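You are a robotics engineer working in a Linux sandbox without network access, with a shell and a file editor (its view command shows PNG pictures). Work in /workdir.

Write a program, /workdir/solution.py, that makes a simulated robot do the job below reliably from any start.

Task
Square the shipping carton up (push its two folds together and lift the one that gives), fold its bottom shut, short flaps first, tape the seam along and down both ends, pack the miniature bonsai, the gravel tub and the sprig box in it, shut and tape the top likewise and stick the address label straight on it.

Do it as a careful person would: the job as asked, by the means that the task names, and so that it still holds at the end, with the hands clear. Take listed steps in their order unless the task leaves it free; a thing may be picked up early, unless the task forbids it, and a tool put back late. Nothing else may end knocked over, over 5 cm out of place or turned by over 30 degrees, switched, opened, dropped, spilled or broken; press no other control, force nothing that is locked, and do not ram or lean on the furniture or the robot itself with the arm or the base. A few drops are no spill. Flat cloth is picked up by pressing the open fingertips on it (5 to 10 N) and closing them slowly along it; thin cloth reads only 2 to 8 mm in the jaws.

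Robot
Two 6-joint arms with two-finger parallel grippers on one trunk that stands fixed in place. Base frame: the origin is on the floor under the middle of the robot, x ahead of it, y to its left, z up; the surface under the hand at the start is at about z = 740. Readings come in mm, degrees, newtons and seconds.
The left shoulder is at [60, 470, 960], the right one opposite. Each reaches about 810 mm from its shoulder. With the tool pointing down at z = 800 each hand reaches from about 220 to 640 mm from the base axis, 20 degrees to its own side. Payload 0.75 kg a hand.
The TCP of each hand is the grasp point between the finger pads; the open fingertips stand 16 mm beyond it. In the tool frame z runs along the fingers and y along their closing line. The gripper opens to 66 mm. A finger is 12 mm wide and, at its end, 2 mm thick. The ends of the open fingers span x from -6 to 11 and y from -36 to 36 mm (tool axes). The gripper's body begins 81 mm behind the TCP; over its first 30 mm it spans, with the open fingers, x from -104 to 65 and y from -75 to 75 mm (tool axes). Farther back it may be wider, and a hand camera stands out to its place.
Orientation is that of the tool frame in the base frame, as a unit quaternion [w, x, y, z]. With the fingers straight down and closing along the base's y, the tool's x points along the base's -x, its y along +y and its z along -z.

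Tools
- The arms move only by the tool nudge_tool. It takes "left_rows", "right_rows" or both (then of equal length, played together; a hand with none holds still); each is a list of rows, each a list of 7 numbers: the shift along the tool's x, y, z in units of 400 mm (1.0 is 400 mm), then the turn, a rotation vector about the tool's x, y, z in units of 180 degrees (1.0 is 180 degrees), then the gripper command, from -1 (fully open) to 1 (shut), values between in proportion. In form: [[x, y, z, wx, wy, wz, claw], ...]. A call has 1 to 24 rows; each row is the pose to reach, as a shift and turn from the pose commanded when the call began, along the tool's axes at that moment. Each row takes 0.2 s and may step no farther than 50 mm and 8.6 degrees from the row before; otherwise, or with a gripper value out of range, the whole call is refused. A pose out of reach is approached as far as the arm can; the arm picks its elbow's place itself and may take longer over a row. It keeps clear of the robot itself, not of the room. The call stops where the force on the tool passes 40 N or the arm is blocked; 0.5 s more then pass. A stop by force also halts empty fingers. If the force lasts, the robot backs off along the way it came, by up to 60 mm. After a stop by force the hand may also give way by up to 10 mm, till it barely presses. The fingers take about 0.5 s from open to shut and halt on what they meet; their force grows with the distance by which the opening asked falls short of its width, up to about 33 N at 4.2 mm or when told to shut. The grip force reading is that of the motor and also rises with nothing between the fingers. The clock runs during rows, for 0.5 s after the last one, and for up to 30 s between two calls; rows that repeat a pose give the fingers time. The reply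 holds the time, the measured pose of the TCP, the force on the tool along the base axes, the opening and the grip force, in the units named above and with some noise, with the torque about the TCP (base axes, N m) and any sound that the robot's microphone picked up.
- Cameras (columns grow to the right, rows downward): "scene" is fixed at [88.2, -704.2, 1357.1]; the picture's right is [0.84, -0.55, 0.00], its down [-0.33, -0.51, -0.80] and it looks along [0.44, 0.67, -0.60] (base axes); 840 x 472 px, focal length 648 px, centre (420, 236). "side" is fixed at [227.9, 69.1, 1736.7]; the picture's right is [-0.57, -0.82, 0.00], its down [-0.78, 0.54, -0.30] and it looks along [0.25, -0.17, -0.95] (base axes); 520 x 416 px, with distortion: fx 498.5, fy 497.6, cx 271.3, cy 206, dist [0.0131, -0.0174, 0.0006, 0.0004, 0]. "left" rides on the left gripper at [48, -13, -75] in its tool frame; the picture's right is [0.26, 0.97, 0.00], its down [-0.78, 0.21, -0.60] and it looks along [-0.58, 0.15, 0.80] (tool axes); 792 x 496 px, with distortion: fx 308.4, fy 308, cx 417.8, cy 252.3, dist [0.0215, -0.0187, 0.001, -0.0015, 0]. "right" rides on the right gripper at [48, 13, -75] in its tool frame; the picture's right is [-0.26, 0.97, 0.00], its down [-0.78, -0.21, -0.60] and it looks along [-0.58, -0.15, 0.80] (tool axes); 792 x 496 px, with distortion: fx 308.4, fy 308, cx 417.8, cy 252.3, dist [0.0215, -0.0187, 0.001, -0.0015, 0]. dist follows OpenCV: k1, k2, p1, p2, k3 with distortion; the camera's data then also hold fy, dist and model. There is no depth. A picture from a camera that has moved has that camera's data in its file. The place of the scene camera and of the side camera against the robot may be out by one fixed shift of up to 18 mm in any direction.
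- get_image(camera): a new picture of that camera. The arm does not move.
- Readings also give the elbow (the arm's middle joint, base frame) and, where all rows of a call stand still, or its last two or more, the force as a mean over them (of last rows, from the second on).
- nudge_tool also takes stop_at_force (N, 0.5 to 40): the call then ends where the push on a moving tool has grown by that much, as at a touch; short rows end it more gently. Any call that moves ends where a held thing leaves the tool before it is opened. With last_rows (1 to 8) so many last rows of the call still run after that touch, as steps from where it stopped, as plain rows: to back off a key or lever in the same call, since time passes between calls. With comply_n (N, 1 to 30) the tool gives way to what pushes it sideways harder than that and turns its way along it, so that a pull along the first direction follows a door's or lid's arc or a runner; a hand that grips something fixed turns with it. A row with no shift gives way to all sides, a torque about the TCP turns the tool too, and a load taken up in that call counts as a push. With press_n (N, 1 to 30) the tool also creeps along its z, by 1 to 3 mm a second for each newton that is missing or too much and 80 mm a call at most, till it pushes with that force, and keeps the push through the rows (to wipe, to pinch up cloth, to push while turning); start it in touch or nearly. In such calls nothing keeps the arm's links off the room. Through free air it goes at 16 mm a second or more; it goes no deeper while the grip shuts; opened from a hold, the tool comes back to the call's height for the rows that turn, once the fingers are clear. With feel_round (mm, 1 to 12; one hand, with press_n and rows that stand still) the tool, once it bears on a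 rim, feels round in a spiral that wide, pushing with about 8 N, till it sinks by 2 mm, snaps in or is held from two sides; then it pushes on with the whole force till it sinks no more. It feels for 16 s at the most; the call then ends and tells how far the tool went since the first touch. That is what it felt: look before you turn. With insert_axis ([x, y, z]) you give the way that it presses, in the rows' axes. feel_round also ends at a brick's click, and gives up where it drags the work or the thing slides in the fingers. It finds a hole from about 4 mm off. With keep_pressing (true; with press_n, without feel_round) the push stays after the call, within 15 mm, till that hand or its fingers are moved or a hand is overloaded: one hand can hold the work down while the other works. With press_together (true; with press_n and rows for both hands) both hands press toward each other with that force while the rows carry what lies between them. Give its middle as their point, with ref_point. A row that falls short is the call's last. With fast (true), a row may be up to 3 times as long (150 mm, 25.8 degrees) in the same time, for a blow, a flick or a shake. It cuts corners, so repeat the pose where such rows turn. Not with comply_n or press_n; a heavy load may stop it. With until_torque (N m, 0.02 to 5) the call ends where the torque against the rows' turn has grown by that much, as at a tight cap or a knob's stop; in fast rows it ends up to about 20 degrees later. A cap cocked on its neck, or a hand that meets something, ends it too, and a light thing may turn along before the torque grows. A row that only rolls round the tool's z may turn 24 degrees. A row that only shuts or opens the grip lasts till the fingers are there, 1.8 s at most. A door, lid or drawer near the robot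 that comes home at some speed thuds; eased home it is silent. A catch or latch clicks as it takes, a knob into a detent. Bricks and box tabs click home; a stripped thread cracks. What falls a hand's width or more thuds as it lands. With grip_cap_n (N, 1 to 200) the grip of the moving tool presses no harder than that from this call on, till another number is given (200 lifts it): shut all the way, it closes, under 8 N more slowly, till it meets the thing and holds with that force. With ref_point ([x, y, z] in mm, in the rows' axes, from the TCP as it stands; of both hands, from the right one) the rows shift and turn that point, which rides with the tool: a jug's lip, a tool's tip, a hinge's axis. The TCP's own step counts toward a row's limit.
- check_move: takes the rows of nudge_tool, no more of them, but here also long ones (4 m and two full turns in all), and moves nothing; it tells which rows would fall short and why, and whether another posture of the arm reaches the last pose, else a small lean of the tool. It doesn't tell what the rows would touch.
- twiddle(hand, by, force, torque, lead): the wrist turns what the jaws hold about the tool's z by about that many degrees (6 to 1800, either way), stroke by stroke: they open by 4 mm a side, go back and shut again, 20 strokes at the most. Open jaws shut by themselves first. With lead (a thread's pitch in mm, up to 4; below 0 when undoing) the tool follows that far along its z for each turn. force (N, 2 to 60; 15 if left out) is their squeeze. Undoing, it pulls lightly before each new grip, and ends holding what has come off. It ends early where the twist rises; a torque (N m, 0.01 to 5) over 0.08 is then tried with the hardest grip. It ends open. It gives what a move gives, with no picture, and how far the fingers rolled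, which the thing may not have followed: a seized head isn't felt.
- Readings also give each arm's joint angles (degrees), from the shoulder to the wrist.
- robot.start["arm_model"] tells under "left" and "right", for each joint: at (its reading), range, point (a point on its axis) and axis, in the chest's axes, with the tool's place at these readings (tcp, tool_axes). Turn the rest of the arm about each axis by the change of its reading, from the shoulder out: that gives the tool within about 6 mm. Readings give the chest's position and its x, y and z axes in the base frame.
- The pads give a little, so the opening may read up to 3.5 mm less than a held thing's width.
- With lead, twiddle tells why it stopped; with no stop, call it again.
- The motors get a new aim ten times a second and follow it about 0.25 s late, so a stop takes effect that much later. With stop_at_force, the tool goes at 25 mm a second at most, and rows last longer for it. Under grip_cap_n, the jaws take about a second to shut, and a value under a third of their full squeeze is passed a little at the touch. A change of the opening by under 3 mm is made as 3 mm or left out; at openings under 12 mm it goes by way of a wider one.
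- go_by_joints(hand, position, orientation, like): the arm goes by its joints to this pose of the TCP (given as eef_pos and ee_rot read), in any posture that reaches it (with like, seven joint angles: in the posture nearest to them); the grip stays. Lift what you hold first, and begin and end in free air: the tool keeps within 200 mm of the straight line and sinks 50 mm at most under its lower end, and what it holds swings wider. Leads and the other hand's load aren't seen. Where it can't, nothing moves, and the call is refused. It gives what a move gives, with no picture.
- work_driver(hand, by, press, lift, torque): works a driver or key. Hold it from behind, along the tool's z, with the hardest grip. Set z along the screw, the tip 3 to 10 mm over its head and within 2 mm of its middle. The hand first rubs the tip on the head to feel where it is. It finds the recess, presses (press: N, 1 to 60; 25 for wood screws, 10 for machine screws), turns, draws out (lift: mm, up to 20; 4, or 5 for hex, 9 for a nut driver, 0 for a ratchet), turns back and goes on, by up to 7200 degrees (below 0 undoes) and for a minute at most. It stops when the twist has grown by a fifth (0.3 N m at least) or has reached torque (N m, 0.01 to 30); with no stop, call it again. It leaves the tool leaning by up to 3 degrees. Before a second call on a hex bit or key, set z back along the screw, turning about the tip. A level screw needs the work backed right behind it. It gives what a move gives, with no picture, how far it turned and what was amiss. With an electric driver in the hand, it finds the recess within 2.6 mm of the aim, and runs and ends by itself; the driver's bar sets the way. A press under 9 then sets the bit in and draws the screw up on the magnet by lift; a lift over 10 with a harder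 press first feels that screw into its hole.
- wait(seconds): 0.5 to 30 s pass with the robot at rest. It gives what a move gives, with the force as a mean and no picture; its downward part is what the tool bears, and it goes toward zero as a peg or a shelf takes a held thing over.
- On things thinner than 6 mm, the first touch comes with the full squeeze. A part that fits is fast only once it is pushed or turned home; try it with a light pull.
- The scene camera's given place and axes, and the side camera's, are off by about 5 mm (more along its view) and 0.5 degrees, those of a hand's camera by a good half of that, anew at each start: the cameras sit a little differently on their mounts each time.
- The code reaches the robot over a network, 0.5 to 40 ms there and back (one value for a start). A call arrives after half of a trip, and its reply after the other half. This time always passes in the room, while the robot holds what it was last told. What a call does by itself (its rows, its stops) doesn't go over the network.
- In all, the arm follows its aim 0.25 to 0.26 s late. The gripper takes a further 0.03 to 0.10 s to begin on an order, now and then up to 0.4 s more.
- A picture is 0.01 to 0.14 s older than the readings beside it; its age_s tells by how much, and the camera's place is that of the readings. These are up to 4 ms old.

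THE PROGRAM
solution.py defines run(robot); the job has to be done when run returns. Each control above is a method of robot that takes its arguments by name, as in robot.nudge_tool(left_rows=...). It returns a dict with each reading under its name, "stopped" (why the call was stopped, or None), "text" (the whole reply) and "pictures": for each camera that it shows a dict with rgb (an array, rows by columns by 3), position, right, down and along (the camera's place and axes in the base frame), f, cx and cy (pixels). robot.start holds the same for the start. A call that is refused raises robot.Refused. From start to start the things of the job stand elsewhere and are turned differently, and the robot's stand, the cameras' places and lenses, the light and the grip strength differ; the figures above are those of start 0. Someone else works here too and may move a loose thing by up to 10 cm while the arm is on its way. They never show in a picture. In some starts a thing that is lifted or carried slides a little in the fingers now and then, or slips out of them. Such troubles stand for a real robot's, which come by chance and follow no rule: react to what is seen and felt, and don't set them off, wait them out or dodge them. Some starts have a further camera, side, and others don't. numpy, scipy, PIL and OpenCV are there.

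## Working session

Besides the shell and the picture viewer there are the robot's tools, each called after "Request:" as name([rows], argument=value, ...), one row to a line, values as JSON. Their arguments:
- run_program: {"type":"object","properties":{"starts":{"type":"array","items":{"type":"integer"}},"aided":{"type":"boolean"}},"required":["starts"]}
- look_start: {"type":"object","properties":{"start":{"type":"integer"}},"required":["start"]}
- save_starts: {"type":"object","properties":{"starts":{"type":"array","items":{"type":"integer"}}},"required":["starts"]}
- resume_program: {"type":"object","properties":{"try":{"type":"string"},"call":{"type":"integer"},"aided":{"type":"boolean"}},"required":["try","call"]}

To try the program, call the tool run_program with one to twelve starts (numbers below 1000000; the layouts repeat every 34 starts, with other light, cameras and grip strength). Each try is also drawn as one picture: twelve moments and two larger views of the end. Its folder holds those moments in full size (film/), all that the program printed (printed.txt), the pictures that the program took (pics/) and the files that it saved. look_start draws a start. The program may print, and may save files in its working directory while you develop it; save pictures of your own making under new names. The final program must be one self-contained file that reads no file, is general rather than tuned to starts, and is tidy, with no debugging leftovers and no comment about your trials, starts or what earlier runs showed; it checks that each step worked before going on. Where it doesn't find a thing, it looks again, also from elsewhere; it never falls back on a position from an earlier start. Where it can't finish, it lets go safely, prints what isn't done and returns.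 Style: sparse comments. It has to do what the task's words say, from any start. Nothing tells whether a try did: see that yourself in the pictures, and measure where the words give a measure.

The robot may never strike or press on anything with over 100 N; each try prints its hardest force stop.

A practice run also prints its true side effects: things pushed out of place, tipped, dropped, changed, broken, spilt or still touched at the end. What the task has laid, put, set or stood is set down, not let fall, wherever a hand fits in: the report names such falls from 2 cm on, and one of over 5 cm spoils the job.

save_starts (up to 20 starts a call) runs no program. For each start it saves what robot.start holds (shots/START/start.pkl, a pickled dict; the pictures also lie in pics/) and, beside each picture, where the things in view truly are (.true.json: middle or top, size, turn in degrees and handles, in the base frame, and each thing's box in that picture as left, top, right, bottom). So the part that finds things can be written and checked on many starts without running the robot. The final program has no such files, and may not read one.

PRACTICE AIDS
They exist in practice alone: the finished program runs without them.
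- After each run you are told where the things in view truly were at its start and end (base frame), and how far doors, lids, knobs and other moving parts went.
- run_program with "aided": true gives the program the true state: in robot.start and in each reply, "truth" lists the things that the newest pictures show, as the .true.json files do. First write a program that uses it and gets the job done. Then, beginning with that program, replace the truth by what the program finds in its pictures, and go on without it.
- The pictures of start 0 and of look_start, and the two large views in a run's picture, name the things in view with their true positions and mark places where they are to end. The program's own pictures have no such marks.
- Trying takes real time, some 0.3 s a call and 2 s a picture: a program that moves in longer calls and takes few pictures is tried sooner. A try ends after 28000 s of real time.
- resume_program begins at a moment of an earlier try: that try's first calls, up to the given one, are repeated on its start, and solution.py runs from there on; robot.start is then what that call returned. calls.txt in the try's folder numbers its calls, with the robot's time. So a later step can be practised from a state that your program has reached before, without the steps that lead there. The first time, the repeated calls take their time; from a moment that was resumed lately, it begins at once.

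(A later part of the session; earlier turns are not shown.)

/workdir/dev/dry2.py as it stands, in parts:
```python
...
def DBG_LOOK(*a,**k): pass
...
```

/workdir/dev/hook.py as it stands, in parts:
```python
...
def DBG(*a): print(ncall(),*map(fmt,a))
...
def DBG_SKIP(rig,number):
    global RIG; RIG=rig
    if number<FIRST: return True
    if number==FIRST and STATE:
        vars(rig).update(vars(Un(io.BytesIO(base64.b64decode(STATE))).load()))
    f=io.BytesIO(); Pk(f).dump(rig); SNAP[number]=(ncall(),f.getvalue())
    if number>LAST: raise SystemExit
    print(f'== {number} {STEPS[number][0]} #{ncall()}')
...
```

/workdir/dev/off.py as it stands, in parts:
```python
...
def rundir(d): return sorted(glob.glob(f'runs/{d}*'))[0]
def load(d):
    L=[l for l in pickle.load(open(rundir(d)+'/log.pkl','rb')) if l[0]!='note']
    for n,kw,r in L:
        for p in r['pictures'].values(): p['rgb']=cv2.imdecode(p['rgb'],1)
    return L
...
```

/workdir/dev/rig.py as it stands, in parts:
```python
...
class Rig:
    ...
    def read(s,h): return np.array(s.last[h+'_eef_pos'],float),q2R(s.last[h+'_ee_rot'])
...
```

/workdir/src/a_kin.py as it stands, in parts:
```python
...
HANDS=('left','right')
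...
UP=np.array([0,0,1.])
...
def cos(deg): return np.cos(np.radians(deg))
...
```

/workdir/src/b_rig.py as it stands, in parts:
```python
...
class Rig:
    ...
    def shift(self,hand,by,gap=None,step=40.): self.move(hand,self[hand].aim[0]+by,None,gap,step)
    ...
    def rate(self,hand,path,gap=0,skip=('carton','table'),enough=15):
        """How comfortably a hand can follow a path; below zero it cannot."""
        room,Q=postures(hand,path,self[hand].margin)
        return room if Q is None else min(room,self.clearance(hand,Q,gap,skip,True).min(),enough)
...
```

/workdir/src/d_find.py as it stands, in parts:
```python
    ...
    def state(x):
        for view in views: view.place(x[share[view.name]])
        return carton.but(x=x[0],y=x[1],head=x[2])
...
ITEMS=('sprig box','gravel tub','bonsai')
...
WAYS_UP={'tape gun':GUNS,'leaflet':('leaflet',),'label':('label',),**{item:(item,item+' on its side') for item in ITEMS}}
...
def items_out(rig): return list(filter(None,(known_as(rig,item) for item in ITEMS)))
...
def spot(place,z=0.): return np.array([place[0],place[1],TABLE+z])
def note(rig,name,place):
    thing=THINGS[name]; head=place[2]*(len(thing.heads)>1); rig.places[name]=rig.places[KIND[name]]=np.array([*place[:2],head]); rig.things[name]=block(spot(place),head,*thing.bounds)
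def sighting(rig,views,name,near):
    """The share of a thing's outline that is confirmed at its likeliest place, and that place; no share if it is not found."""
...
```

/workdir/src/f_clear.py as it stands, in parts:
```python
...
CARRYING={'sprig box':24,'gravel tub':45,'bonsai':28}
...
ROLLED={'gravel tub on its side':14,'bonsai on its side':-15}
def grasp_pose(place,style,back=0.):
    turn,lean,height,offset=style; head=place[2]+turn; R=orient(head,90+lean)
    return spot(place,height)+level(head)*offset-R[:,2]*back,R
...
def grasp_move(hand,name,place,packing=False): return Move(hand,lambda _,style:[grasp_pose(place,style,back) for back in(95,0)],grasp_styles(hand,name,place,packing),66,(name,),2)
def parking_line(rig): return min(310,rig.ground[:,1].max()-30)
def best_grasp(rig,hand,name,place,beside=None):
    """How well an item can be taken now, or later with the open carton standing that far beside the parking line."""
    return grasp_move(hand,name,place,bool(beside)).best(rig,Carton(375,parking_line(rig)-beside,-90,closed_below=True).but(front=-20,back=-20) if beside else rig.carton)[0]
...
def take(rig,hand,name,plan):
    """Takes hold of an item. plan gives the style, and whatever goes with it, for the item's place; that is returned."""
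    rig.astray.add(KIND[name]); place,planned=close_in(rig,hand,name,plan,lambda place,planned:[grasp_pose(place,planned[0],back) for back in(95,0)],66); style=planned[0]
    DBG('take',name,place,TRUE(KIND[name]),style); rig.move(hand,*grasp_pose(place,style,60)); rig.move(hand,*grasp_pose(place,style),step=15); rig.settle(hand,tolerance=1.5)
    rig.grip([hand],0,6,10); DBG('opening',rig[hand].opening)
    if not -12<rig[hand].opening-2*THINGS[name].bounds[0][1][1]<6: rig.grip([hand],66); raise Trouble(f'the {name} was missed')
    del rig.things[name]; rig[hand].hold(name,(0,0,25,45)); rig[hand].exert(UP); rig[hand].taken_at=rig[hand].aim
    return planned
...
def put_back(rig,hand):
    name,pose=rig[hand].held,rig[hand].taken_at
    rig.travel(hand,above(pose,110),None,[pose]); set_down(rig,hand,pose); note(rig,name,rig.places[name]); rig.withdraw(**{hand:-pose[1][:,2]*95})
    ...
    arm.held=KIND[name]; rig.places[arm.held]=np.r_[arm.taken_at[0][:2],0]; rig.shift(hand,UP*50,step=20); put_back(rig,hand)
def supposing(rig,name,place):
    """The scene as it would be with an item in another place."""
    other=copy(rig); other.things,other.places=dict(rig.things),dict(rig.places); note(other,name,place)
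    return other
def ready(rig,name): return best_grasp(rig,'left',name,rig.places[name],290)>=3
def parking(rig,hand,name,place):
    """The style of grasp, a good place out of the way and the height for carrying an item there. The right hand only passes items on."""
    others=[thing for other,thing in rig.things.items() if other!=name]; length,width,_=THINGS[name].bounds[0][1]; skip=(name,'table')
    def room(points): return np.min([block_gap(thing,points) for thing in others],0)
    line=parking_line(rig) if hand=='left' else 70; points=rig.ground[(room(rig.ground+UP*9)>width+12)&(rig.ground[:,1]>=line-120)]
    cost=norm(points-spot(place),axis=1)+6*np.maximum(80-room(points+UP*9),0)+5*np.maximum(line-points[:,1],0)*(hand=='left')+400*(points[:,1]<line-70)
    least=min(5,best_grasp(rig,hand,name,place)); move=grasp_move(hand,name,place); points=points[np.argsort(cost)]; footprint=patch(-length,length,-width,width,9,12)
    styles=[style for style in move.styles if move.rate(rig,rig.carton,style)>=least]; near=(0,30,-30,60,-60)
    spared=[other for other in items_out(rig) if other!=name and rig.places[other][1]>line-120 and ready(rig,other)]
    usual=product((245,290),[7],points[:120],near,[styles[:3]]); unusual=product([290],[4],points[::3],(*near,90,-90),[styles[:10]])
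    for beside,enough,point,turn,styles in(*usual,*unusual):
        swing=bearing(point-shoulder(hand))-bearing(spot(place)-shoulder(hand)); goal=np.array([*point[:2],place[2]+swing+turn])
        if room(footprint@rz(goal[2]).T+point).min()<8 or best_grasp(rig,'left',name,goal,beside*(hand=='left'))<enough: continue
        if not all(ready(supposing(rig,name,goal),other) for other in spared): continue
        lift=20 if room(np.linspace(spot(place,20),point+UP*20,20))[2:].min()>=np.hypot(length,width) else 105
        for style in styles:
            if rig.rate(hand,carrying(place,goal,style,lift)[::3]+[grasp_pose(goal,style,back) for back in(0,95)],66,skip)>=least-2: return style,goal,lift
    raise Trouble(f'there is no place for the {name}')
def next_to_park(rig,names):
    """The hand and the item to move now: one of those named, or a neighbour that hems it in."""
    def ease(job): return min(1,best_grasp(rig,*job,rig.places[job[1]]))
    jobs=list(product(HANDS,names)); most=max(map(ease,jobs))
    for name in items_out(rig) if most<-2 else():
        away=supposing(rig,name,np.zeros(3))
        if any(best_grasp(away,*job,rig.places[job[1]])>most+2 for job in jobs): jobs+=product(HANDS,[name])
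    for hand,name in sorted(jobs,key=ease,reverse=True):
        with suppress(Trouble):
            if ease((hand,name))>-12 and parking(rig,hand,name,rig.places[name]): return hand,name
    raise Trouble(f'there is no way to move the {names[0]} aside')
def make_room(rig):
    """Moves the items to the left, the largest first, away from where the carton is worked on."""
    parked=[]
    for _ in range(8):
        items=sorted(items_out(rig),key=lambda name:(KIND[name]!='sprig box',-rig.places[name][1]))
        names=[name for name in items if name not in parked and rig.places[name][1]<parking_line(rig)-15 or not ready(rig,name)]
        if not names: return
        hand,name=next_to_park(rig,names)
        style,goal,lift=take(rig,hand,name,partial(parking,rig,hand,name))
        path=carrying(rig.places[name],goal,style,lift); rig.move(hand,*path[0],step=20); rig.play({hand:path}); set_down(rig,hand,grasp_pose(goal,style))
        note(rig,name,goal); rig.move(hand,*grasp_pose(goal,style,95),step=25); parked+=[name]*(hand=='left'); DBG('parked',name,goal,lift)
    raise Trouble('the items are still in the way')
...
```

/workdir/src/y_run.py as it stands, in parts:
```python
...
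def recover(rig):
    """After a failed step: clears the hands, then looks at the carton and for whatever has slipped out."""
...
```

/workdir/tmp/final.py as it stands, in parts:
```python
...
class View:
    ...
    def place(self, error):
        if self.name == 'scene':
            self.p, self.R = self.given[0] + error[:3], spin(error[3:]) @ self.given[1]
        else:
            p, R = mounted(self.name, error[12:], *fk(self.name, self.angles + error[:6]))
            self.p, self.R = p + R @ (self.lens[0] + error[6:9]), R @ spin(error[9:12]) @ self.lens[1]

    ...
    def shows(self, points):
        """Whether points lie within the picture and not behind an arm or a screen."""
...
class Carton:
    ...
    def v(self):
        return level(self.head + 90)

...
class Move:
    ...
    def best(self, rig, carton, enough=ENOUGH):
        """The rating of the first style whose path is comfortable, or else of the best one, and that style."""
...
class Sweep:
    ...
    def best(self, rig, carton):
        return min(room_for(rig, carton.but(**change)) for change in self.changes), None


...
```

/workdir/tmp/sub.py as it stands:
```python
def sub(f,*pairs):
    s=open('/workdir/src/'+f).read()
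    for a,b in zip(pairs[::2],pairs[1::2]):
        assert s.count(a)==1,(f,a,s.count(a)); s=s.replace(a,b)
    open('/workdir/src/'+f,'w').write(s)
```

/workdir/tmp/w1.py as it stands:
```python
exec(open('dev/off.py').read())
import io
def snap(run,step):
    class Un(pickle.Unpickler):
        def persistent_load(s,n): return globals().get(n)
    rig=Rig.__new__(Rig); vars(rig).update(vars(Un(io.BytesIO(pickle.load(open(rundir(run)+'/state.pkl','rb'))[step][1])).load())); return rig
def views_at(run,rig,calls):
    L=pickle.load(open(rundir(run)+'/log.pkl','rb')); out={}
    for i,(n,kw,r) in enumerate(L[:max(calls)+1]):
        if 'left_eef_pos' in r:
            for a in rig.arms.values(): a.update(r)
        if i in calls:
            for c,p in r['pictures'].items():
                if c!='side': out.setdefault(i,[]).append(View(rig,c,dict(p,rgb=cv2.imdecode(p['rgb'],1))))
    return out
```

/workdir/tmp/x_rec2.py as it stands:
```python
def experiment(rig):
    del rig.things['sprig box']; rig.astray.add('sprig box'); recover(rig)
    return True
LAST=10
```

```bash
cd /workdir && ./out 115 '.' 170 | head -70
```

```text
# runs/115_start63
== 10 pack the items #592
615 review <346,55,-99.9 s92.8B 1.2,-0.1,-21,-21> 95 |T 342,50 y-101 t90 kt-21 ft-20 lw87
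623 found sprig box 400,335,60 42 398,337,64 63 3,3,3 |T 391,334,765 y64 t90
623 found sprig box on its side 390,335,70 70 392,339,64 100 3,3,3 |T 391,334,765 y64 t90
627 take gravel tub 399,418,0 |T 400,414,771 y56 t0 320,0,45,0
630 opening 49
636 parked gravel tub 430,460,6.8 20
639 take gravel tub 430,458,0 |T 432,454,771 y63 t0 0,0,45,0
643 opening 49
649 parked gravel tub 430,460,0 20
652 take gravel tub 429,457,0 |T 430,454,771 y62 t0 0,0,45,0
655 opening 49
661 parked gravel tub 430,460,0 20
665 take gravel tub 430,459,0 |T 432,455,771 y62 t0 0,0,45,0
669 opening 49
675 parked gravel tub 430,460,0 20
678 take gravel tub 431,458,0 |T 433,454,771 y62 t0 0,0,45,0
681 opening 49
687 parked gravel tub 430,460,0 20
690 take gravel tub 430,458,0 |T 432,454,771 y61 t0 0,0,45,0
693 opening 49
699 parked gravel tub 430,460,0 20
702 take gravel tub 430,458,0 |T 432,455,771 y61 t0 0,0,45,0
705 opening 49
711 parked gravel tub 430,460,0 20
714 take gravel tub 430,458,0 |T 431,454,771 y61 t0 0,0,45,0
719 opening 49
725 parked gravel tub 430,460,0 20
Trouble in the step "pack the items": the items are still in the way
pack_all:1404 pack:1392 make_room:876
746 review <346,55,-100.0 s92.7B 1.1,-0.1,-21,-21> 95 |T 342,50 y-101 t90 kt-21 ft-20 lw87
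754 not found sprig box 262,209,-90 -25 262,209,90 0 0.6,0.7,0.7 |T 391,334,765 y64 t90
754 found sprig box on its side 392,339,60 71 392,339,64 81 0.6,0.6,0.4 |T 391,334,765 y64 t90
757 take gravel tub 430,457,0 |T 432,453,771 y61 t0 0,0,45,0
760 opening 49
766 parked gravel tub 430,460,0 20
769 take gravel tub 430,459,0 |T 432,455,771 y61 t0 0,0,45,0
772 opening 49
778 parked gravel tub 430,460,0 20
781 take gravel tub 429,459,0 |T 431,455,771 y61 t0 0,0,45,0
784 opening 49
790 parked gravel tub 430,460,0 20
793 take gravel tub 429,458,0 |T 431,454,771 y61 t0 0,0,45,0
796 opening 49
802 parked gravel tub 430,460,0 20
805 take gravel tub 429,458,0 |T 431,454,771 y61 t0 0,0,45,0
808 opening 49
814 parked gravel tub 430,460,0 20
817 take gravel tub 430,459,0 |T 432,455,771 y61 t0 0,0,45,0
822 opening 49
828 parked gravel tub 430,460,0 20
831 take gravel tub 431,457,0 |T 432,453,771 y61 t0 0,0,45,0
834 opening 49
840 parked gravel tub 430,460,0 20
843 take gravel tub 430,458,0 |T 432,454,771 y61 t0 0,0,45,0
848 opening 49
854 parked gravel tub 430,460,0 20
Trouble in the step "pack the items": the items are still in the way
pack_all:1404 pack:1392 make_room:876
875 review <345,55,-99.9 s92.7B 1.1,-0.2,-21,-21> 95 |T 342,50 y-101 t90 kt-21 ft-20 lw87
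883 not found sprig box 262,209,-90 -25 262,209,90 0 0.6,0.7,0.6 |T 391,334,765 y64 t90
883 found sprig box on its side 392,339,60 72 392,339,64 81 0.6,0.6,0.4 |T 391,334,765 y64 t90
886 take gravel tub 430,457,0 |T 432,453,771 y61 t0 0,0,45,0
890 opening 49
896 parked gravel tub 430,460,0 20
899 take gravel tub 430,457,0 |T 432,453,771 y61 t0 0,0,45,0
902 opening 49
908 parked gravel tub 430,460,0 20
911 take gravel tub 430,459,0 |T 432,455,771 y61 t0 0,0,45,0
```

```bash
cd /workdir && cat > tmp/p63.py <<'EOF'
exec(open('tmp/w1.py').read())
rig=snap('113_start63',10); rig.astray=set()
for a in rig.arms.values(): a.margin=0
del rig.things['sprig box']; S='sprig box on its side'; note(rig,S,np.array([392,339,64.])); note(rig,'gravel tub',np.array([399,418,0.])); print(rig.places,parking_line(rig))
for n in items_out(rig):
    print(n,[round(best_grasp(rig,h,n,rig.places[n])) for h in HANDS],round(best_grasp(rig,'left',n,rig.places[n],290)),grasp_move('left',n,rig.places[n]).best(rig,rig.carton),[(o,round(best_grasp(supposing(rig,o,np.zeros(3)),'left',n,rig.places[n]))) for o in items_out(rig) if o!=n])
EOF
python3 tmp/p63.py
```

```text
{'leaflet': array([ 817.4, -140.6,  -89.5]), 'tape gun': array([ 475.4, -453.8,   10. ]), 'label': array([556.6, 226.8, -89.2]), 'sprig box': array([392., 339.,  64.]), 'gravel tub': array([399., 418.,   0.]), 'bonsai': array([430., 310.,   0.]), 'sprig box on its side': array([392., 339.,  64.])} 310
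sprig box on its side [-19, -99] -25 (np.float64(-19.072445937660802), (0, 20, 24, 24)) [('gravel tub', -5), ('bonsai', 10)]
gravel tub [10, -99] 10 (10.0, (300, 0, 45, 0)) [('sprig box on its side', 10), ('bonsai', 10)]
bonsai [6, -99] 8 (np.float64(6.130683962656711), (340, 0, 28, 0)) [('sprig box on its side', 10), ('gravel tub', 6)]
```

```bash
cd /workdir/tmp && cat > ed.py <<'EOF'
from sub import sub
sub('f_clear.py',
'''def supposing(rig,name,place):
    """The scene as it would be with an item in another place."""''','''def supposing(rig,name,place=(0,0,0)):
    """The scene as it would be with an item in another place, or gone."""''',
"def ready(rig,name): return best_grasp(rig,'left',name,rig.places[name],290)>=3","def readiness(rig,name): return min(0,best_grasp(rig,'left',name,rig.places[name],290)-3)",
"spared=[other for other in items_out(rig) if other!=name and rig.places[other][1]>line-120 and ready(rig,other)]","spared={other:readiness(supposing(rig,name),other) for other in items_out(rig) if other!=name and rig.places[other][1]>line-120}",
"if not all(ready(supposing(rig,name,goal),other) for other in spared): continue","if any(readiness(supposing(rig,name,goal),other)<at_best for other,at_best in spared.items()): continue",
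'''    for name in items_out(rig) if most<-2 else():
        away=supposing(rig,name,np.zeros(3))
        if any(best_grasp(away,*job,rig.places[job[1]])>most+2 for job in jobs): jobs+=product(HANDS,[name])
''','''    if most<-2:
        gain={name:max(best_grasp(supposing(rig,name),*job,rig.places[job[1]]) for job in jobs)-most for name in items_out(rig)}
        jobs+=[(hand,name) for name in sorted(gain,key=gain.get,reverse=True) for hand in HANDS if gain[name]>2]
''',
"or not ready(rig,name)]","or readiness(rig,name)<0]")
EOF
python3 ed.py && cd .. && ./bx 113_start63 10 592 tmp/x_rec2.py; (timeout 560 python3 dev/dry3.py 0 100 1 > tmp/d1.txt 2>&1 &) 
```

```text
(no output)
```

Request:
resume_program(try="113_start63", call=592, aided=true)

```text
start 63: the program ran to its end; ended at 906 s after 130 calls; force stops 0; side effects: none; picture: runs/116_start63/film.png
truly, at the start (base frame, mm): shipping carton middle [416.0, -97.0, 742.0], turned -96.0 degrees; miniature bonsai middle [385.0, 78.0, 783.0], turned -136.0 degrees; shipping carton inside top [367.0, -93.0, 818.0], turned -96.0 degrees; gravel tub middle [288.0, 58.0, 771.0], turned 5.0 degrees; sprig box middle [320.0, 242.0, 757.0], turned 75.0 degrees; address label middle [555.0, 220.0, 815.0], turned -90.0 degrees; shipping carton left bottom flap middle [330.0, -54.0, 748.0], turned to 0.0 degrees (shut 90.0, open 0.0); shipping carton front bottom flap middle [323.0, -88.0, 742.0], turned to 0.0 degrees (shut 90.0, open 0.0); shipping carton left wall middle [419.0, -62.0, 748.0], turned to 2.0 degrees (shut 90.0, open 0.0); shipping carton back bottom flap middle [308.0, -237.0, 751.0], turned to 0.0 degrees (shut 90.0, open 0.0); shipping carton right bottom flap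 middle [308.0, -273.0, 744.0], turned to -0.0 degrees (shut 90.0, open 0.0); shipping carton back wall middle [401.0, -247.0, 751.0], turned to 178.0 degrees (shut 90.0, open 0.0); shipping carton left top flap middle [509.0, -71.0, 748.0], turned to 0.0 degrees (shut 90.0, open 0.0); shipping carton right wall middle [398.0, -282.0, 744.0], turned to 2.0 degrees (shut 90.0, open 0.0); shipping carton front top flap middle [509.0, -107.0, 742.0], turned to 0.0 degrees (shut 90.0, open 0.0); shipping carton back top flap middle [495.0, -256.0, 751.0], turned to 0.0 degrees (shut 90.0, open 0.0)
truly, at the end (base frame, mm): shipping carton middle [418.0, 39.0, 797.0], turned -101.0 degrees; miniature bonsai middle [340.0, 36.0, 789.0], turned 1.0 degrees; shipping carton inside top [342.0, 54.0, 748.0], turned -101.0 degrees; gravel tub middle [331.0, -29.0, 778.0], turned 137.0 degrees; sprig box middle [352.0, 109.0, 772.0], turned 79.0 degrees; address label middle [555.0, 220.0, 815.0], turned -90.0 degrees; shipping carton front top flap middle [431.0, 37.0, 889.0], turned to -20.2 degrees (shut 90.0, open 0.0); shipping carton back top flap middle [252.0, 64.0, 889.0], turned to -21.0 degrees (shut 90.0, open 0.0); shipping carton right top flap middle [321.0, -60.0, 887.0], turned to -0.5 degrees (shut 90.0, open 0.0); shipping carton left top flap middle [363.0, 160.0, 887.0], turned to -0.0 degrees (shut 90.0, open 0.0); shipping carton back wall middle [266.0, 61.0, 797.0], turned to 92.6 degrees (shut 90.0, open 0.0); shipping carton right wall middle [321.0, -60.0, 797.0], turned to 87.4 degrees (shut 90.0, open 0.0); shipping carton left wall middle [363.0, 160.0, 797.0], turned to 87.4 degrees (shut 90.0, open 0.0); shipping carton right bottom flap middle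 [327.0, -22.0, 746.0], turned to 89.9 degrees (shut 90.0, open 0.0); shipping carton back bottom flap middle [303.0, 54.0, 742.0], turned to 90.2 degrees (shut 90.0, open 0.0); shipping carton front bottom flap middle [380.0, 46.0, 742.0], turned to 90.2 degrees (shut 90.0, open 0.0)
truly, parts that move: shipping carton left bottom flap turns from 90 (shut) to 0 (open) degrees: 0 at the start, 0 to 89.9 on the way, 89.9 at the end; shipping carton front bottom flap turns from 90 (shut) to 0 (open) degrees: 0 at the start, 0 to 90.2 on the way, 90.2 at the end; shipping carton left wall turns from 90 (shut) to 0 (open) degrees: 2 at the start, 2 to 87.4 on the way, 87.4 at the end; shipping carton back bottom flap turns from 90 (shut) to 0 (open) degrees: 0 at the start, 0 to 90.2 on the way, 90.2 at the end; shipping carton right bottom flap turns from 90 (shut) to 0 (open) degrees: -0 at the start, -0 to 89.9 on the way, 89.9 at the end; shipping carton back wall turns from 90 (shut) to 0 (open) degrees: 178 at the start, 92.6 to 178 on the way, 92.6 at the end; shipping carton left top flap turns from 90 (shut) to 0 (open) degrees: 0 at the start, 0 to 0 on the way, -0 at the end; shipping carton right wall turns from 90 (shut) to 0 (open) degrees: 2 at the start, 2 to 87.4 on the way, 87.4 at the end
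```

```bash
cd /workdir && ./out 116 '.' 150 | head -50; grep -c ok tmp/d1.txt; grep -v " ok" tmp/d1.txt
```

```text
# runs/116_start63
== 10 pack the items #592
615 review <346,55,-100.0 s92.7B 1,-0.1,-21,-21> 96 |T 342,50 y-101 t90 kt-21 ft-20 lw87
623 found sprig box 400,340,60 42 398,337,64 63 3,3,3 |T 391,334,765 y64 t90
623 found sprig box on its side 390,335,70 70 392,339,64 100 3,3,3 |T 391,334,765 y64 t90
626 take bonsai 431,309,0 |T 430,304,783 y-111 t0 340,0,28,0
629 opening 52
635 parked bonsai 510,370,10.9 105
638 take sprig box on its side 391,339,64 |T 391,334,765 y64 t90 180,0,36,20
643 opening 35
649 track 3 <345,54,-99.8 s93.5B 1,-0.1,-21,-21> 94 1 |T 342,50 y-101 t90 kt-21 ft-20 lw87
654 in l:-0.5,-0.6,0.5 r:-2.1,-2.1,-0.1 |T 350,99,895 y80 t90
657 low l:-0.2,-0.4,0.4 r:-2.1,-2.1,-0.1 |T 351,99,787 y79 t90
660 l:-0.9,0.9,-0.9
664 out l:0.6,0.1,-3.1 r:-2.2,-2.1,0 |uvz -59,-1.3,-25 y0 t90
668 take gravel tub 400,418,0 |T 400,414,771 y56 t0 0,21,58,0
671 opening 51
676 track 3 <345,55,-100.0 s92.9B 1,-0.1,-21,-21> 81 0.9 |T 341,50 y-101 t90 kt-21 ft-20 lw87
680 in l:0.4,-0.8,-0.2 r:-2.3,-2.2,0.1 |T 330,-20,901 y137 t1
684 low l:0.2,-0.7,0.4 r:-2.3,-2.2,0.2 |T 330,-20,793 y137 t0
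687 l:1.1,2.4,-0.1
691 out l:-0.1,-1.3,-0.3 r:-2.3,-2.2,0.2 |uvz 80,4.4,-19 y-32 t0
695 take bonsai 510,371,0 |T 511,366,783 y-99 t0 340,2,34,0
698 opening 52
703 track 3 <345,54,-100.9 s94.1B 1,-0.1,-21,-21> 51 2 |T 341,50 y-101 t90 kt-21 ft-20 lw87
705 track 4 <345,55,-100.3 s92.8B 1,-0.1,-21,-21> 78 0.9 |T 341,50 y-101 t90 kt-21 ft-20 lw87
711 in l:-0.6,-0.2,0 r:-2.1,0.7,0.2 |T 338,33,915 y1 t0
714 low l:-0.2,-0.2,-0.9 r:-2,1.1,0.6 |T 339,32,803 y1 t0
717 l:1.1,-0.4,2.5
721 out l:0.2,-0.2,-3.2 r:-1.8,1.4,0.9 |uvz 14.1,0.7,-8 y12 t5
end 722 None
100
```

```bash
cd /workdir && cat > tmp/x_lay.py <<'EOF'
def experiment(rig):
    for item,spots in(('gravel tub',[(450,420,h) for h in(100,130,70,160)]),('bonsai',[(440,300,h) for h in(-20,10,-50,40)])):
        place=rig.places[item]; h=CARRYING[item]; name=item+' on its side'
        best=max(((min(rig.rate('left',[grasp_pose(place,(t,a,h,0),b) for b in(95,0)],66,(item,'table')),rig.rate('left',[grasp_pose(np.array(g,float),(turn,lean,28,ROLLED[name]*cos(turn)),b) for b in(95,0)],66,(item,'table'))),(t,a,h,0),g,(turn,lean,28,ROLLED[name]*cos(turn))) for turn,lean,a in((180,-50,40),(0,40,-50)) for t in range(0,360,30) for g in spots),key=lambda o:o[0])
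        DBG(best); take(rig,'left',item,lambda p:(best[1],)); rig.shift('left',UP*50); rig['left'].taken_at=grasp_pose(np.array(best[2],float),best[3]); rig.places[item]=np.array(best[2],float); put_back(rig,'left'); DBG_LOOK('laid',of=item,cam='left')
    rig.astray|={'gravel tub','bonsai'}; recover(rig)
    return True
LAST=10
EOF
./bx 113_start63 10 585 tmp/x_lay.py
```

```text
(no output)
```

Request:
resume_program(try="113_start63", call=585, aided=true)

```text
start 63: the program ran to its end; ended at 734 s after 0 calls; force stops 0; side effects: none; picture: runs/117_start63/film.png
truly, at the start (base frame, mm): shipping carton middle [416.0, -97.0, 742.0], turned -96.0 degrees; miniature bonsai middle [385.0, 78.0, 783.0], turned -136.0 degrees; shipping carton inside top [367.0, -93.0, 818.0], turned -96.0 degrees; gravel tub middle [288.0, 58.0, 771.0], turned 5.0 degrees; sprig box middle [320.0, 242.0, 757.0], turned 75.0 degrees; address label middle [555.0, 220.0, 815.0], turned -90.0 degrees; shipping carton left bottom flap middle [330.0, -54.0, 748.0], turned to 0.0 degrees (shut 90.0, open 0.0); shipping carton front bottom flap middle [323.0, -88.0, 742.0], turned to 0.0 degrees (shut 90.0, open 0.0); shipping carton left wall middle [419.0, -62.0, 748.0], turned to 2.0 degrees (shut 90.0, open 0.0); shipping carton back bottom flap middle [308.0, -237.0, 751.0], turned to 0.0 degrees (shut 90.0, open 0.0); shipping carton right bottom flap middle [308.0, -273.0, 744.0], turned to -0.0 degrees (shut 90.0, open 0.0); shipping carton back wall middle [401.0, -247.0, 751.0], turned to 178.0 degrees (shut 90.0, open 0.0); shipping carton left top flap middle [509.0, -71.0, 748.0], turned to 0.0 degrees (shut 90.0, open 0.0); shipping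 carton right wall middle [398.0, -282.0, 744.0], turned to 2.0 degrees (shut 90.0, open 0.0); shipping carton front top flap middle [509.0, -107.0, 742.0], turned to 0.0 degrees (shut 90.0, open 0.0); shipping carton back top flap middle [495.0, -256.0, 751.0], turned to 0.0 degrees (shut 90.0, open 0.0)
truly, at the end (base frame, mm): shipping carton middle [419.0, 39.0, 797.0], turned -101.0 degrees; miniature bonsai middle [430.0, 304.0, 783.0], turned -111.0 degrees; shipping carton inside top [343.0, 53.0, 748.0], turned -101.0 degrees; gravel tub middle [400.0, 414.0, 771.0], turned 56.0 degrees; sprig box middle [318.0, 304.0, 757.0], turned 83.0 degrees; address label middle [555.0, 220.0, 815.0], turned -90.0 degrees; shipping carton front top flap middle [432.0, 37.0, 889.0], turned to -20.2 degrees (shut 90.0, open 0.0); shipping carton left top flap middle [363.0, 160.0, 887.0], turned to -0.0 degrees (shut 90.0, open 0.0); shipping carton back top flap middle [253.0, 64.0, 889.0], turned to -21.0 degrees (shut 90.0, open 0.0); shipping carton right top flap middle [322.0, -60.0, 887.0], turned to 0.0 degrees (shut 90.0, open 0.0); shipping carton left wall middle [363.0, 160.0, 797.0], turned to 87.4 degrees (shut 90.0, open 0.0); shipping carton back wall middle [266.0, 61.0, 797.0], turned to 92.6 degrees (shut 90.0, open 0.0); shipping carton right wall middle [322.0, -60.0, 797.0], turned to 87.4 degrees (shut 90.0, open 0.0); shipping carton left bottom flap middle [357.0, 122.0, 746.0], turned to 89.9 degrees (shut 90.0, open 0.0); shipping carton front bottom flap middle [381.0, 46.0, 742.0], turned to 90.2 degrees (shut 90.0, open 0.0); shipping carton back bottom flap middle [304.0, 54.0, 742.0], turned to 90.2 degrees (shut 90.0, open 0.0)
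truly, parts that move: shipping carton left bottom flap turns from 90 (shut) to 0 (open) degrees: 0 at the start, -0.1 to 141.2 on the way, 89.9 at the end; shipping carton front bottom flap turns from 90 (shut) to 0 (open) degrees: 0 at the start, -5 to 90.3 on the way, 90.2 at the end; shipping carton left wall turns from 90 (shut) to 0 (open) degrees: 2 at the start, 2 to 134.5 on the way, 87.4 at the end; shipping carton back bottom flap turns from 90 (shut) to 0 (open) degrees: 0 at the start, -5.1 to 90.3 on the way, 90.2 at the end; shipping carton right bottom flap turns from 90 (shut) to 0 (open) degrees: -0 at the start, -0.1 to 141 on the way, 90 at the end; shipping carton back wall turns from 90 (shut) to 0 (open) degrees: 178 at the start, 45.5 to 178 on the way, 92.6 at the end; shipping carton left top flap turns from 90 (shut) to 0 (open) degrees: 0 at the start, 0 to 0 on the way, -0 at the end; shipping carton right wall turns from 90 (shut) to 0 (open) degrees: 2 at the start, 2 to 134.5 on the way, 87.4 at the end
```

```bash
cd /workdir && ./out 117 '.' 150 | grep -v ' in l:\| low l:\|track\| l:' | head -50
```

```text
# runs/117_start63
== 10 pack the items #585
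Traceback (most recent call last):
  File "solution.py", line 1586, in experiment
    best=max(((min(rig.rate('left',[grasp_pose(place,(t,a,h,0),b) for b in(95,0)],66,(item,'table')),rig.rate('left',[grasp_pose(np.array(g,float),(tu
  File "solution.py", line 1586, in <genexpr>
    best=max(((min(rig.rate('left',[grasp_pose(place,(t,a,h,0),b) for b in(95,0)],66,(item,'table')),rig.rate('left',[grasp_pose(np.array(g,float),(tu
                   ~~~~~~~~^^^^^^^^^^^^^^^^^^^^^^^^^^^^^^^^^^^^^^^^^^^^^^^^^^^^^^^^^^^^^^^^^^^^^^^^^
  File "solution.py", line 255, in rate
    room,Q=postures(hand,path,self[hand].margin)
                              ^^^^^^^^^^^^^^^^^
AttributeError: 'Arm' object has no attribute 'margin'
end 585 734.4
```

```bash
cd /workdir && sed -i 's/^        vars(rig).update(vars(Un(io.BytesIO(base64.b64decode(STATE))).load()))$/        vars(rig).update(vars(Un(io.BytesIO(base64.b64decode(STATE))).load()))\n        for arm in rig.arms.values(): arm.margin=0.\n        if vars(rig).pop("gun_out",0): rig.astray.add("tape gun")/' dev/hook.py && ./bx 113_start63 10 585 tmp/x_lay.py
```

```text
(no output)
```

Request:
resume_program(try="113_start63", call=585, aided=true)

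```text
start 63: the program ran to its end; ended at 977 s after 190 calls; force stops 0; side effects: none; picture: runs/118_start63/film.png
truly, at the start (base frame, mm): shipping carton middle [416.0, -97.0, 742.0], turned -96.0 degrees; miniature bonsai middle [385.0, 78.0, 783.0], turned -136.0 degrees; shipping carton inside top [367.0, -93.0, 818.0], turned -96.0 degrees; gravel tub middle [288.0, 58.0, 771.0], turned 5.0 degrees; sprig box middle [320.0, 242.0, 757.0], turned 75.0 degrees; address label middle [555.0, 220.0, 815.0], turned -90.0 degrees; shipping carton left bottom flap middle [330.0, -54.0, 748.0], turned to 0.0 degrees (shut 90.0, open 0.0); shipping carton front bottom flap middle [323.0, -88.0, 742.0], turned to 0.0 degrees (shut 90.0, open 0.0); shipping carton left wall middle [419.0, -62.0, 748.0], turned to 2.0 degrees (shut 90.0, open 0.0); shipping carton back bottom flap middle [308.0, -237.0, 751.0], turned to 0.0 degrees (shut 90.0, open 0.0); shipping carton right bottom flap middle [308.0, -273.0, 744.0], turned to -0.0 degrees (shut 90.0, open 0.0); shipping carton back wall middle [401.0, -247.0, 751.0], turned to 178.0 degrees (shut 90.0, open 0.0); shipping carton left top flap middle [509.0, -71.0, 748.0], turned to 0.0 degrees (shut 90.0, open 0.0); shipping carton right wall middle [398.0, -282.0, 744.0], turned to 2.0 degrees (shut 90.0, open 0.0); shipping carton front top flap middle [509.0, -107.0, 742.0], turned to 0.0 degrees (shut 90.0, open 0.0); shipping carton back top flap middle [495.0, -256.0, 751.0], turned to 0.0 degrees (shut 90.0, open 0.0)
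truly, at the end (base frame, mm): shipping carton middle [418.0, 39.0, 797.0], turned -101.0 degrees; miniature bonsai middle [339.0, 35.0, 789.0], turned 71.0 degrees; shipping carton inside top [342.0, 53.0, 748.0], turned -101.0 degrees; gravel tub middle [329.0, -31.0, 778.0], turned 87.0 degrees; sprig box middle [352.0, 109.0, 765.0], turned -101.0 degrees; address label middle [555.0, 220.0, 815.0], turned -90.0 degrees; shipping carton back top flap middle [252.0, 63.0, 889.0], turned to -21.0 degrees (shut 90.0, open 0.0); shipping carton front top flap middle [431.0, 37.0, 889.0], turned to -20.2 degrees (shut 90.0, open 0.0); shipping carton right top flap middle [321.0, -61.0, 887.0], turned to -1.3 degrees (shut 90.0, open 0.0); shipping carton left top flap middle [362.0, 160.0, 887.0], turned to -0.0 degrees (shut 90.0, open 0.0); shipping carton back wall middle [266.0, 61.0, 797.0], turned to 92.6 degrees (shut 90.0, open 0.0); shipping carton right wall middle [321.0, -60.0, 797.0], turned to 87.4 degrees (shut 90.0, open 0.0); shipping carton left wall middle [362.0, 160.0, 797.0], turned to 87.4 degrees (shut 90.0, open 0.0); shipping carton right bottom flap middle [327.0, -22.0, 746.0], turned to 89.9 degrees (shut 90.0, open 0.0); shipping carton back bottom flap middle [303.0, 54.0, 742.0], turned to 90.2 degrees (shut 90.0, open 0.0); shipping carton front bottom flap middle [380.0, 46.0, 742.0], turned to 90.2 degrees (shut 90.0, open 0.0)
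truly, parts that move: shipping carton left bottom flap turns from 90 (shut) to 0 (open) degrees: 0 at the start, 0 to 89.9 on the way, 89.9 at the end; shipping carton front bottom flap turns from 90 (shut) to 0 (open) degrees: 0 at the start, 0 to 90.2 on the way, 90.2 at the end; shipping carton left wall turns from 90 (shut) to 0 (open) degrees: 2 at the start, 2 to 87.4 on the way, 87.4 at the end; shipping carton back bottom flap turns from 90 (shut) to 0 (open) degrees: 0 at the start, 0 to 90.2 on the way, 90.2 at the end; shipping carton right bottom flap turns from 90 (shut) to 0 (open) degrees: -0 at the start, -0 to 89.9 on the way, 89.9 at the end; shipping carton back wall turns from 90 (shut) to 0 (open) degrees: 178 at the start, 92.6 to 178 on the way, 92.6 at the end; shipping carton left top flap turns from 90 (shut) to 0 (open) degrees: 0 at the start, 0 to 0 on the way, -0 at the end; shipping carton right wall turns from 90 (shut) to 0 (open) degrees: 2 at the start, 2 to 87.4 on the way, 87.4 at the end
```

```bash
cd /workdir && ./out 118 '.' 150 | grep -v ' in l:\| low l:\|track\| l:[-0-9]*.*[0-9]$' | head -50; ./out 118 laid
```

```text
# runs/118_start63
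== 10 pack the items #585
585 15,30,40,45,0,450,420,100,180,-50,28,-14
589 take gravel tub 401,418,0 |T 400,414,771 y56 t0 30,40,45,0
592 opening 49
599 -11.1,30,40,28,0,440,300,40,180,-50,28,15
602 take bonsai 432,308,0 |T 430,304,783 y-111 t0 30,40,28,0
606 opening 52
636 review <345,55,-99.9 s92.6B 0.6,-0.2,-21,-21> 96 |T 342,50 y-101 t90 kt-21 ft-20 lw87
644 not found gravel tub 320,305,0 -0.5 320,305,0 0 1.5,1,3 |T 451,413,766 y6 t89
644 found gravel tub on its side 455,420,110 75 451,418,99 85 0.9,1,2.2 |T 451,413,766 y6 t89
652 not found bonsai 485,170,0 -1.6 485,170,0 0 0.7,0.7,2.9 |T 406,266,766 y129 t90
652 found bonsai on its side 410,265,40 80 408,269,41 63 3,3,3 |T 406,266,766 y129 t90
655 take bonsai on its side 408,269,42 |T 406,266,766 y129 t90 0,40,26,-15
658 opening 51
667 take gravel tub on its side 450,419,100 |T 451,413,766 y6 t89 180,-50,26,-14
670 opening 49
679 take sprig box 320,307,84 |T 318,304,757 y83 t0 0,0,36,20
682 opening 49
713 take gravel tub 453,417,0 |T 452,413,771 y6 t0 0,21,58,0
718 opening 51
747 take bonsai 409,268,0 |T 407,264,783 y-50 t0 320,2,34,0
750 opening 52
end 775 None
# runs/118_start63
599 laid l:-0.2,-0.5,-1.8 r:0,0,0 |T 451,413,766 y6 t89
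614 laid l:0.1,-0.7,0.4 r:0,0,0 |T 406,266,766 y129 t90
```

```bash
cd /workdir && cat > tmp/cls.py <<'EOF'
exec(open('tmp/w1.py').read())
for run in sorted(glob.glob('runs/113*'))+sorted(glob.glob('runs/111*'))[:6]:
    run=run[5:]; rig=snap(run,1); n=pickle.load(open(rundir(run)+'/state.pkl','rb'))[1][0]
    V=[v for vs in views_at(run,rig,list(range(n-12,n+1))).values() for v in vs if v.name=='left']; S=views_at(run,rig,[0])[0]; S=[v for v in S if v.name=='scene']; out=[]
    for item in ITEMS:
        near=rig.places[item].copy(); vs=[v for v in V if v.shows(spot(near,30)[None])[0]][-2:]
        out.append('%s %d: %s'%(item[:3],len(vs),[round(100*sighting(rig,vs+S,name,near+[8,8,0])[0]) for name in WAYS_UP[item]]))
    print(run,*out)
EOF
python3 tmp/cls.py
```

```text
113_start54 spr 2: [99, 57] gra 2: [100, 0] bon 2: [65, 34]
113_start55 spr 2: [76, 58] gra 2: [97, 0] bon 2: [65, 0]
113_start56 spr 2: [98, 67] gra 2: [99, 0] bon 2: [64, 0]
113_start57 spr 2: [96, 51] gra 2: [98, 0] bon 2: [74, 47]
113_start58 spr 2: [96, 68] gra 2: [99, 0] bon 2: [70, 47]
113_start59 spr 2: [95, 63] gra 2: [99, 0] bon 2: [67, 34]
113_start60 spr 1: [84, 49] gra 2: [73, 0] bon 1: [66, 0]
113_start61 spr 2: [93, 55] gra 2: [100, 0] bon 1: [63, 0]
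113_start63 spr 2: [94, 0] gra 1: [99, 53] bon 2: [65, 0]
113_start64 spr 1: [96, 49] gra 2: [60, 0] bon 2: [40, 34]
113_start65 spr 1: [97, 47] gra 1: [99, 0] bon 2: [69, 45]
113_start67 spr 2: [99, 56] gra 2: [100, 0] bon 2: [59, 0]
111_start41 spr 2: [69, 49] gra 2: [74, 0] bon 2: [54, 0]
111_start42 spr 2: [98, 0] gra 1: [100, 55] bon 1: [66, 40]
111_start43 spr 2: [98, 69] gra 2: [100, 0] bon 2: [66, 0]
111_start45 spr 2: [81, 0] gra 2: [89, 0] bon 2: [59, 0]
111_start48 spr 2: [94, 56] gra 2: [100, 0] bon 1: [58, 45]
111_start49 spr 2: [99, 0] gra 2: [100, 0] bon 2: [68, 0]
```

```bash
cd /workdir; ./out 113_start58 '.' 170 | sed -n '/== 2/,/== 3/p' | head -50;  ./out 113_start64 '.' 170 | grep -B4 -A3 "Trouble" | head -30; ./out 113_start67 '.' 170 | grep -B4 -A5 "missed"
```

```text
== 2 open the carton #97
97 station <385,15,-85.0 s48.0 0,0,0,0> 22 54,10,10,10,10,10,10,10,10
97 station <480,-95,-95.0 s2.0L 0,0,0,0> 17.6 7.2,7.7,9.3,10,10
101 track 3 <405,-145,-79.5 s1.9L 0,0,0,0> 99 1 |T 405,-145 y-79 t0 lw2
101 shove right 90,55,-7.8 False,80,0 <469,-138,-87.3 s1.9L 0,0,0,0>
108 track 3 <463,-132,-83.8 s2.1L 0,0,0,0> 98 0.7 |T 463,-131 y-84 t0 lw2
108 station <480,-95,-95.0 s2.1L 0,0,0,0> 17.6 7.2,9.3,7.7,10,10
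112 track 3 <464,-132,-83.6 s1.7L 0,0,0,0> 100 1.3 |T 463,-131 y-84 t0 
112 shove right 180,37,-11.2 False,95,0 <478,-95,-94.7 s1.7L 0,0,0,0>
119 track 3 <494,-96,-98.3 s1.9L 0,0,0,0> 97 0.8 |T 494,-95 y-98 t0 
119 station <480,-95,-95.0 s1.9L 0,0,0,0> 17.6 7.2,7.7,10,10,9.3
124 track 3 <494,-95,-98.5 s2.2L 0,0,0,0> 98 0.6 |T 494,-95 y-98 t0 lw2
124 shove right 0,8,3.3 False,110,0 <489,-103,-95.2 s2.2L 0,0,0,0>
131 track 3 <489,-102,-95.7 s2.1L 0,0,0,0> 98 0.6 |T 489,-102 y-95 t0 lw2
131 station <480,-95,-95.0 s2.1L 0,0,0,0> 17.6 7.7,7.2,10,10,9.3
136 track 3 <489,-103,-95.8 s2.2L 0,0,0,0> 97 2 |T 489,-102 y-95 t0 lw2
136 shove right 270,8.8,0.7 False,110,0 <479,-102,-95.2 s2.2L 0,0,0,0>
144 track 3 <476,-98,-96.0 s1.9L 0,0,0,0> 97 1.5 |T 475,-98 y-96 t0 lw2
146 track 4 <474,-100,-95.8 s1.5L 0,0,0,0> 98 0.8 |T 475,-98 y-96 t0 lw2
146 station <474,-100,-95.8 s1.5L 0,0,0,0> 25 7,5.4,10,10,5.8
153 track 3 <476,-98,-95.9 s1.8L 0,0,0,0> 99 0.4 |T 475,-98 y-96 t0 lw2
159 floor left=0.3 right=-2 l:1.4,-1.6,7.4 r:-1,-1,5
165 in l:-1.9,0.4,-1
166 pin 3.7
167 pin 3
Trouble in the step "open the carton": stopped in row 6 (right hand): the force on the tool passed its limit at 40 N (the readings are from after the stop); the commanded
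open_tube:1065 pry:1038 move:220 play:204 check:213
192 review <477,-100,-95.8 s1.5L 0,0,0,0> 98 |T 477,-100 y-96 t0 
192 station <385,15,-85.0 s48.0 0,0,0,0> 22 54,10,10,10,10,10,10,10,10
192 station <477,-100,-95.8 s1.5L 0,0,0,0> 24 6.7,6,9.8,10,8.4
199 track 3 <478,-100,-96.0 s1.7L 0,0,0,0> 99 0.4 |T 477,-100 y-96 t0 lw2
205 floor left=0.1 right=-1.6 l:0.6,-1.8,7.2 r:-0.4,-1.6,5.5
207 in l:-2,-0.9,3
208 pin 5.4
209 pin 3.5
Trouble in the step "open the carton": stopped in row 7 (right hand): the force on the tool passed its limit at 40 N (the readings are from after the stop); the commanded
open_tube:1065 pry:1038 move:220 play:204 check:213
234 review <480,-101,-96.2 s1.5L 0,0,0,0> 97 |T 480,-101 y-96 t0 
234 station <385,15,-85.0 s48.0 0,0,0,0> 22 54,10,10,10,10,10,10,10,10
234 station <480,-101,-96.2 s1.5L 0,0,0,0> 25 6.1,6,6.4,10,8.8
241 track 3 <481,-101,-96.4 s1.8L 0,0,0,0> 100 0.5 |T 480,-101 y-96 t0 lw2
246 floor left=0.1 right=-1.7 l:-0.5,-1.3,7.1 r:-0.4,-1.4,5.4
249 in l:-2.1,-0.8,3.7
250 pin 9.3
257 track 3 <483,-102,-96.7 s1.8L 0,0,0,0> 97 0.5 |T 482,-102 y-96 t0 lw2
257 station <385,15,-85.0 s48.0 0,0,0,0> 22 54,10,10,10,10,10,10,10,10
257 station <483,-102,-96.7 s1.8L 0,0,0,0> 26 5.4,5.9,2.1,10,8.3
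264 track 3 <484,-102,-96.6 s1.9L 0,0,0,0> 98 0.5 |T 482,-102 y-96 t0 lw2
270 floor left=0.2 right=-1.5 l:-0.5,-0.9,7.2 r:-0.6,-1.2,5.6
276 in l:-0.9,-0.1,1.5
61 take bonsai 383,195,0 |T 386,195,783 y-148 t0 320,0,28,0
65 opening 51
71 parked bonsai 380,300,12 20
74 take gravel tub 452,102,0 |T 453,99,771 y-15 t0 340,0,45,0
Trouble in the step "make room for the carton": stopped in row 1 (left hand): the force on the tool passed its limit at 48 N (the readings are from after the stop); the c
make_room:826 take:793 settle:234 play:204 check:213
99 review <471,-108,-61.2 s1.7L 0,0,0,0> 98 |T 472,-110 y-62 t0 
106 take gravel tub 496,134,0 |T 499,130,771 y-14 t0 0,-20,45,0
--
401 gun 522,-571,33 50,0 |T 519,-568,769 y32 t0
409 opening 22
411 grip -43,-19.1,2.8,44,0,-0.2
414 142,12,141,0,0 rol 149,4.6,81 grip -43,-18.3,2.6,41,0.1,-0.8 trim 0,0,0 rips 0 
Trouble in the step "tape the bottom": stopped in row 7 (right hand): the held thing left the tool; the commanded pose is now the measured one
tape:1425 lay_tape:1248 move:220 play:204 check:213
438 review <369,-169,-48.3 s87.6 90,90,54,53> 83 |T 370,-170 y-49 t90 kb53 kt1 fb53 ft2 lb89 lw88 rb89
441 not found tape gun 426,-240,-168 -1.3 429,-222,186 47 3,3,3 |T 631,-547,767 y166 t176
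56 leaflet=797,-112,-85 tape gun=480,-491,26 label=554,157,-82 sprig box=329,72,47 gravel tub=356,268,0 bonsai=434,99,0 -1,249
== 1 make room for the carton #56
60 take gravel tub 357,268,0 |T 361,270,771 y-2 t0 320,0,45,0
63 opening 33
Trouble in the step "make room for the carton": the gravel tub was missed
make_room:826 take:795
85 review <493,-101,-95.5 s1.9L 0,0,0,0> 99 |T 495,-99 y-96 t0 
93 take gravel tub 280,223,0 |T 284,225,771 y1 t0 320,0,45,0
97 opening 49
103 parked gravel tub 290,310,13.4 20
```

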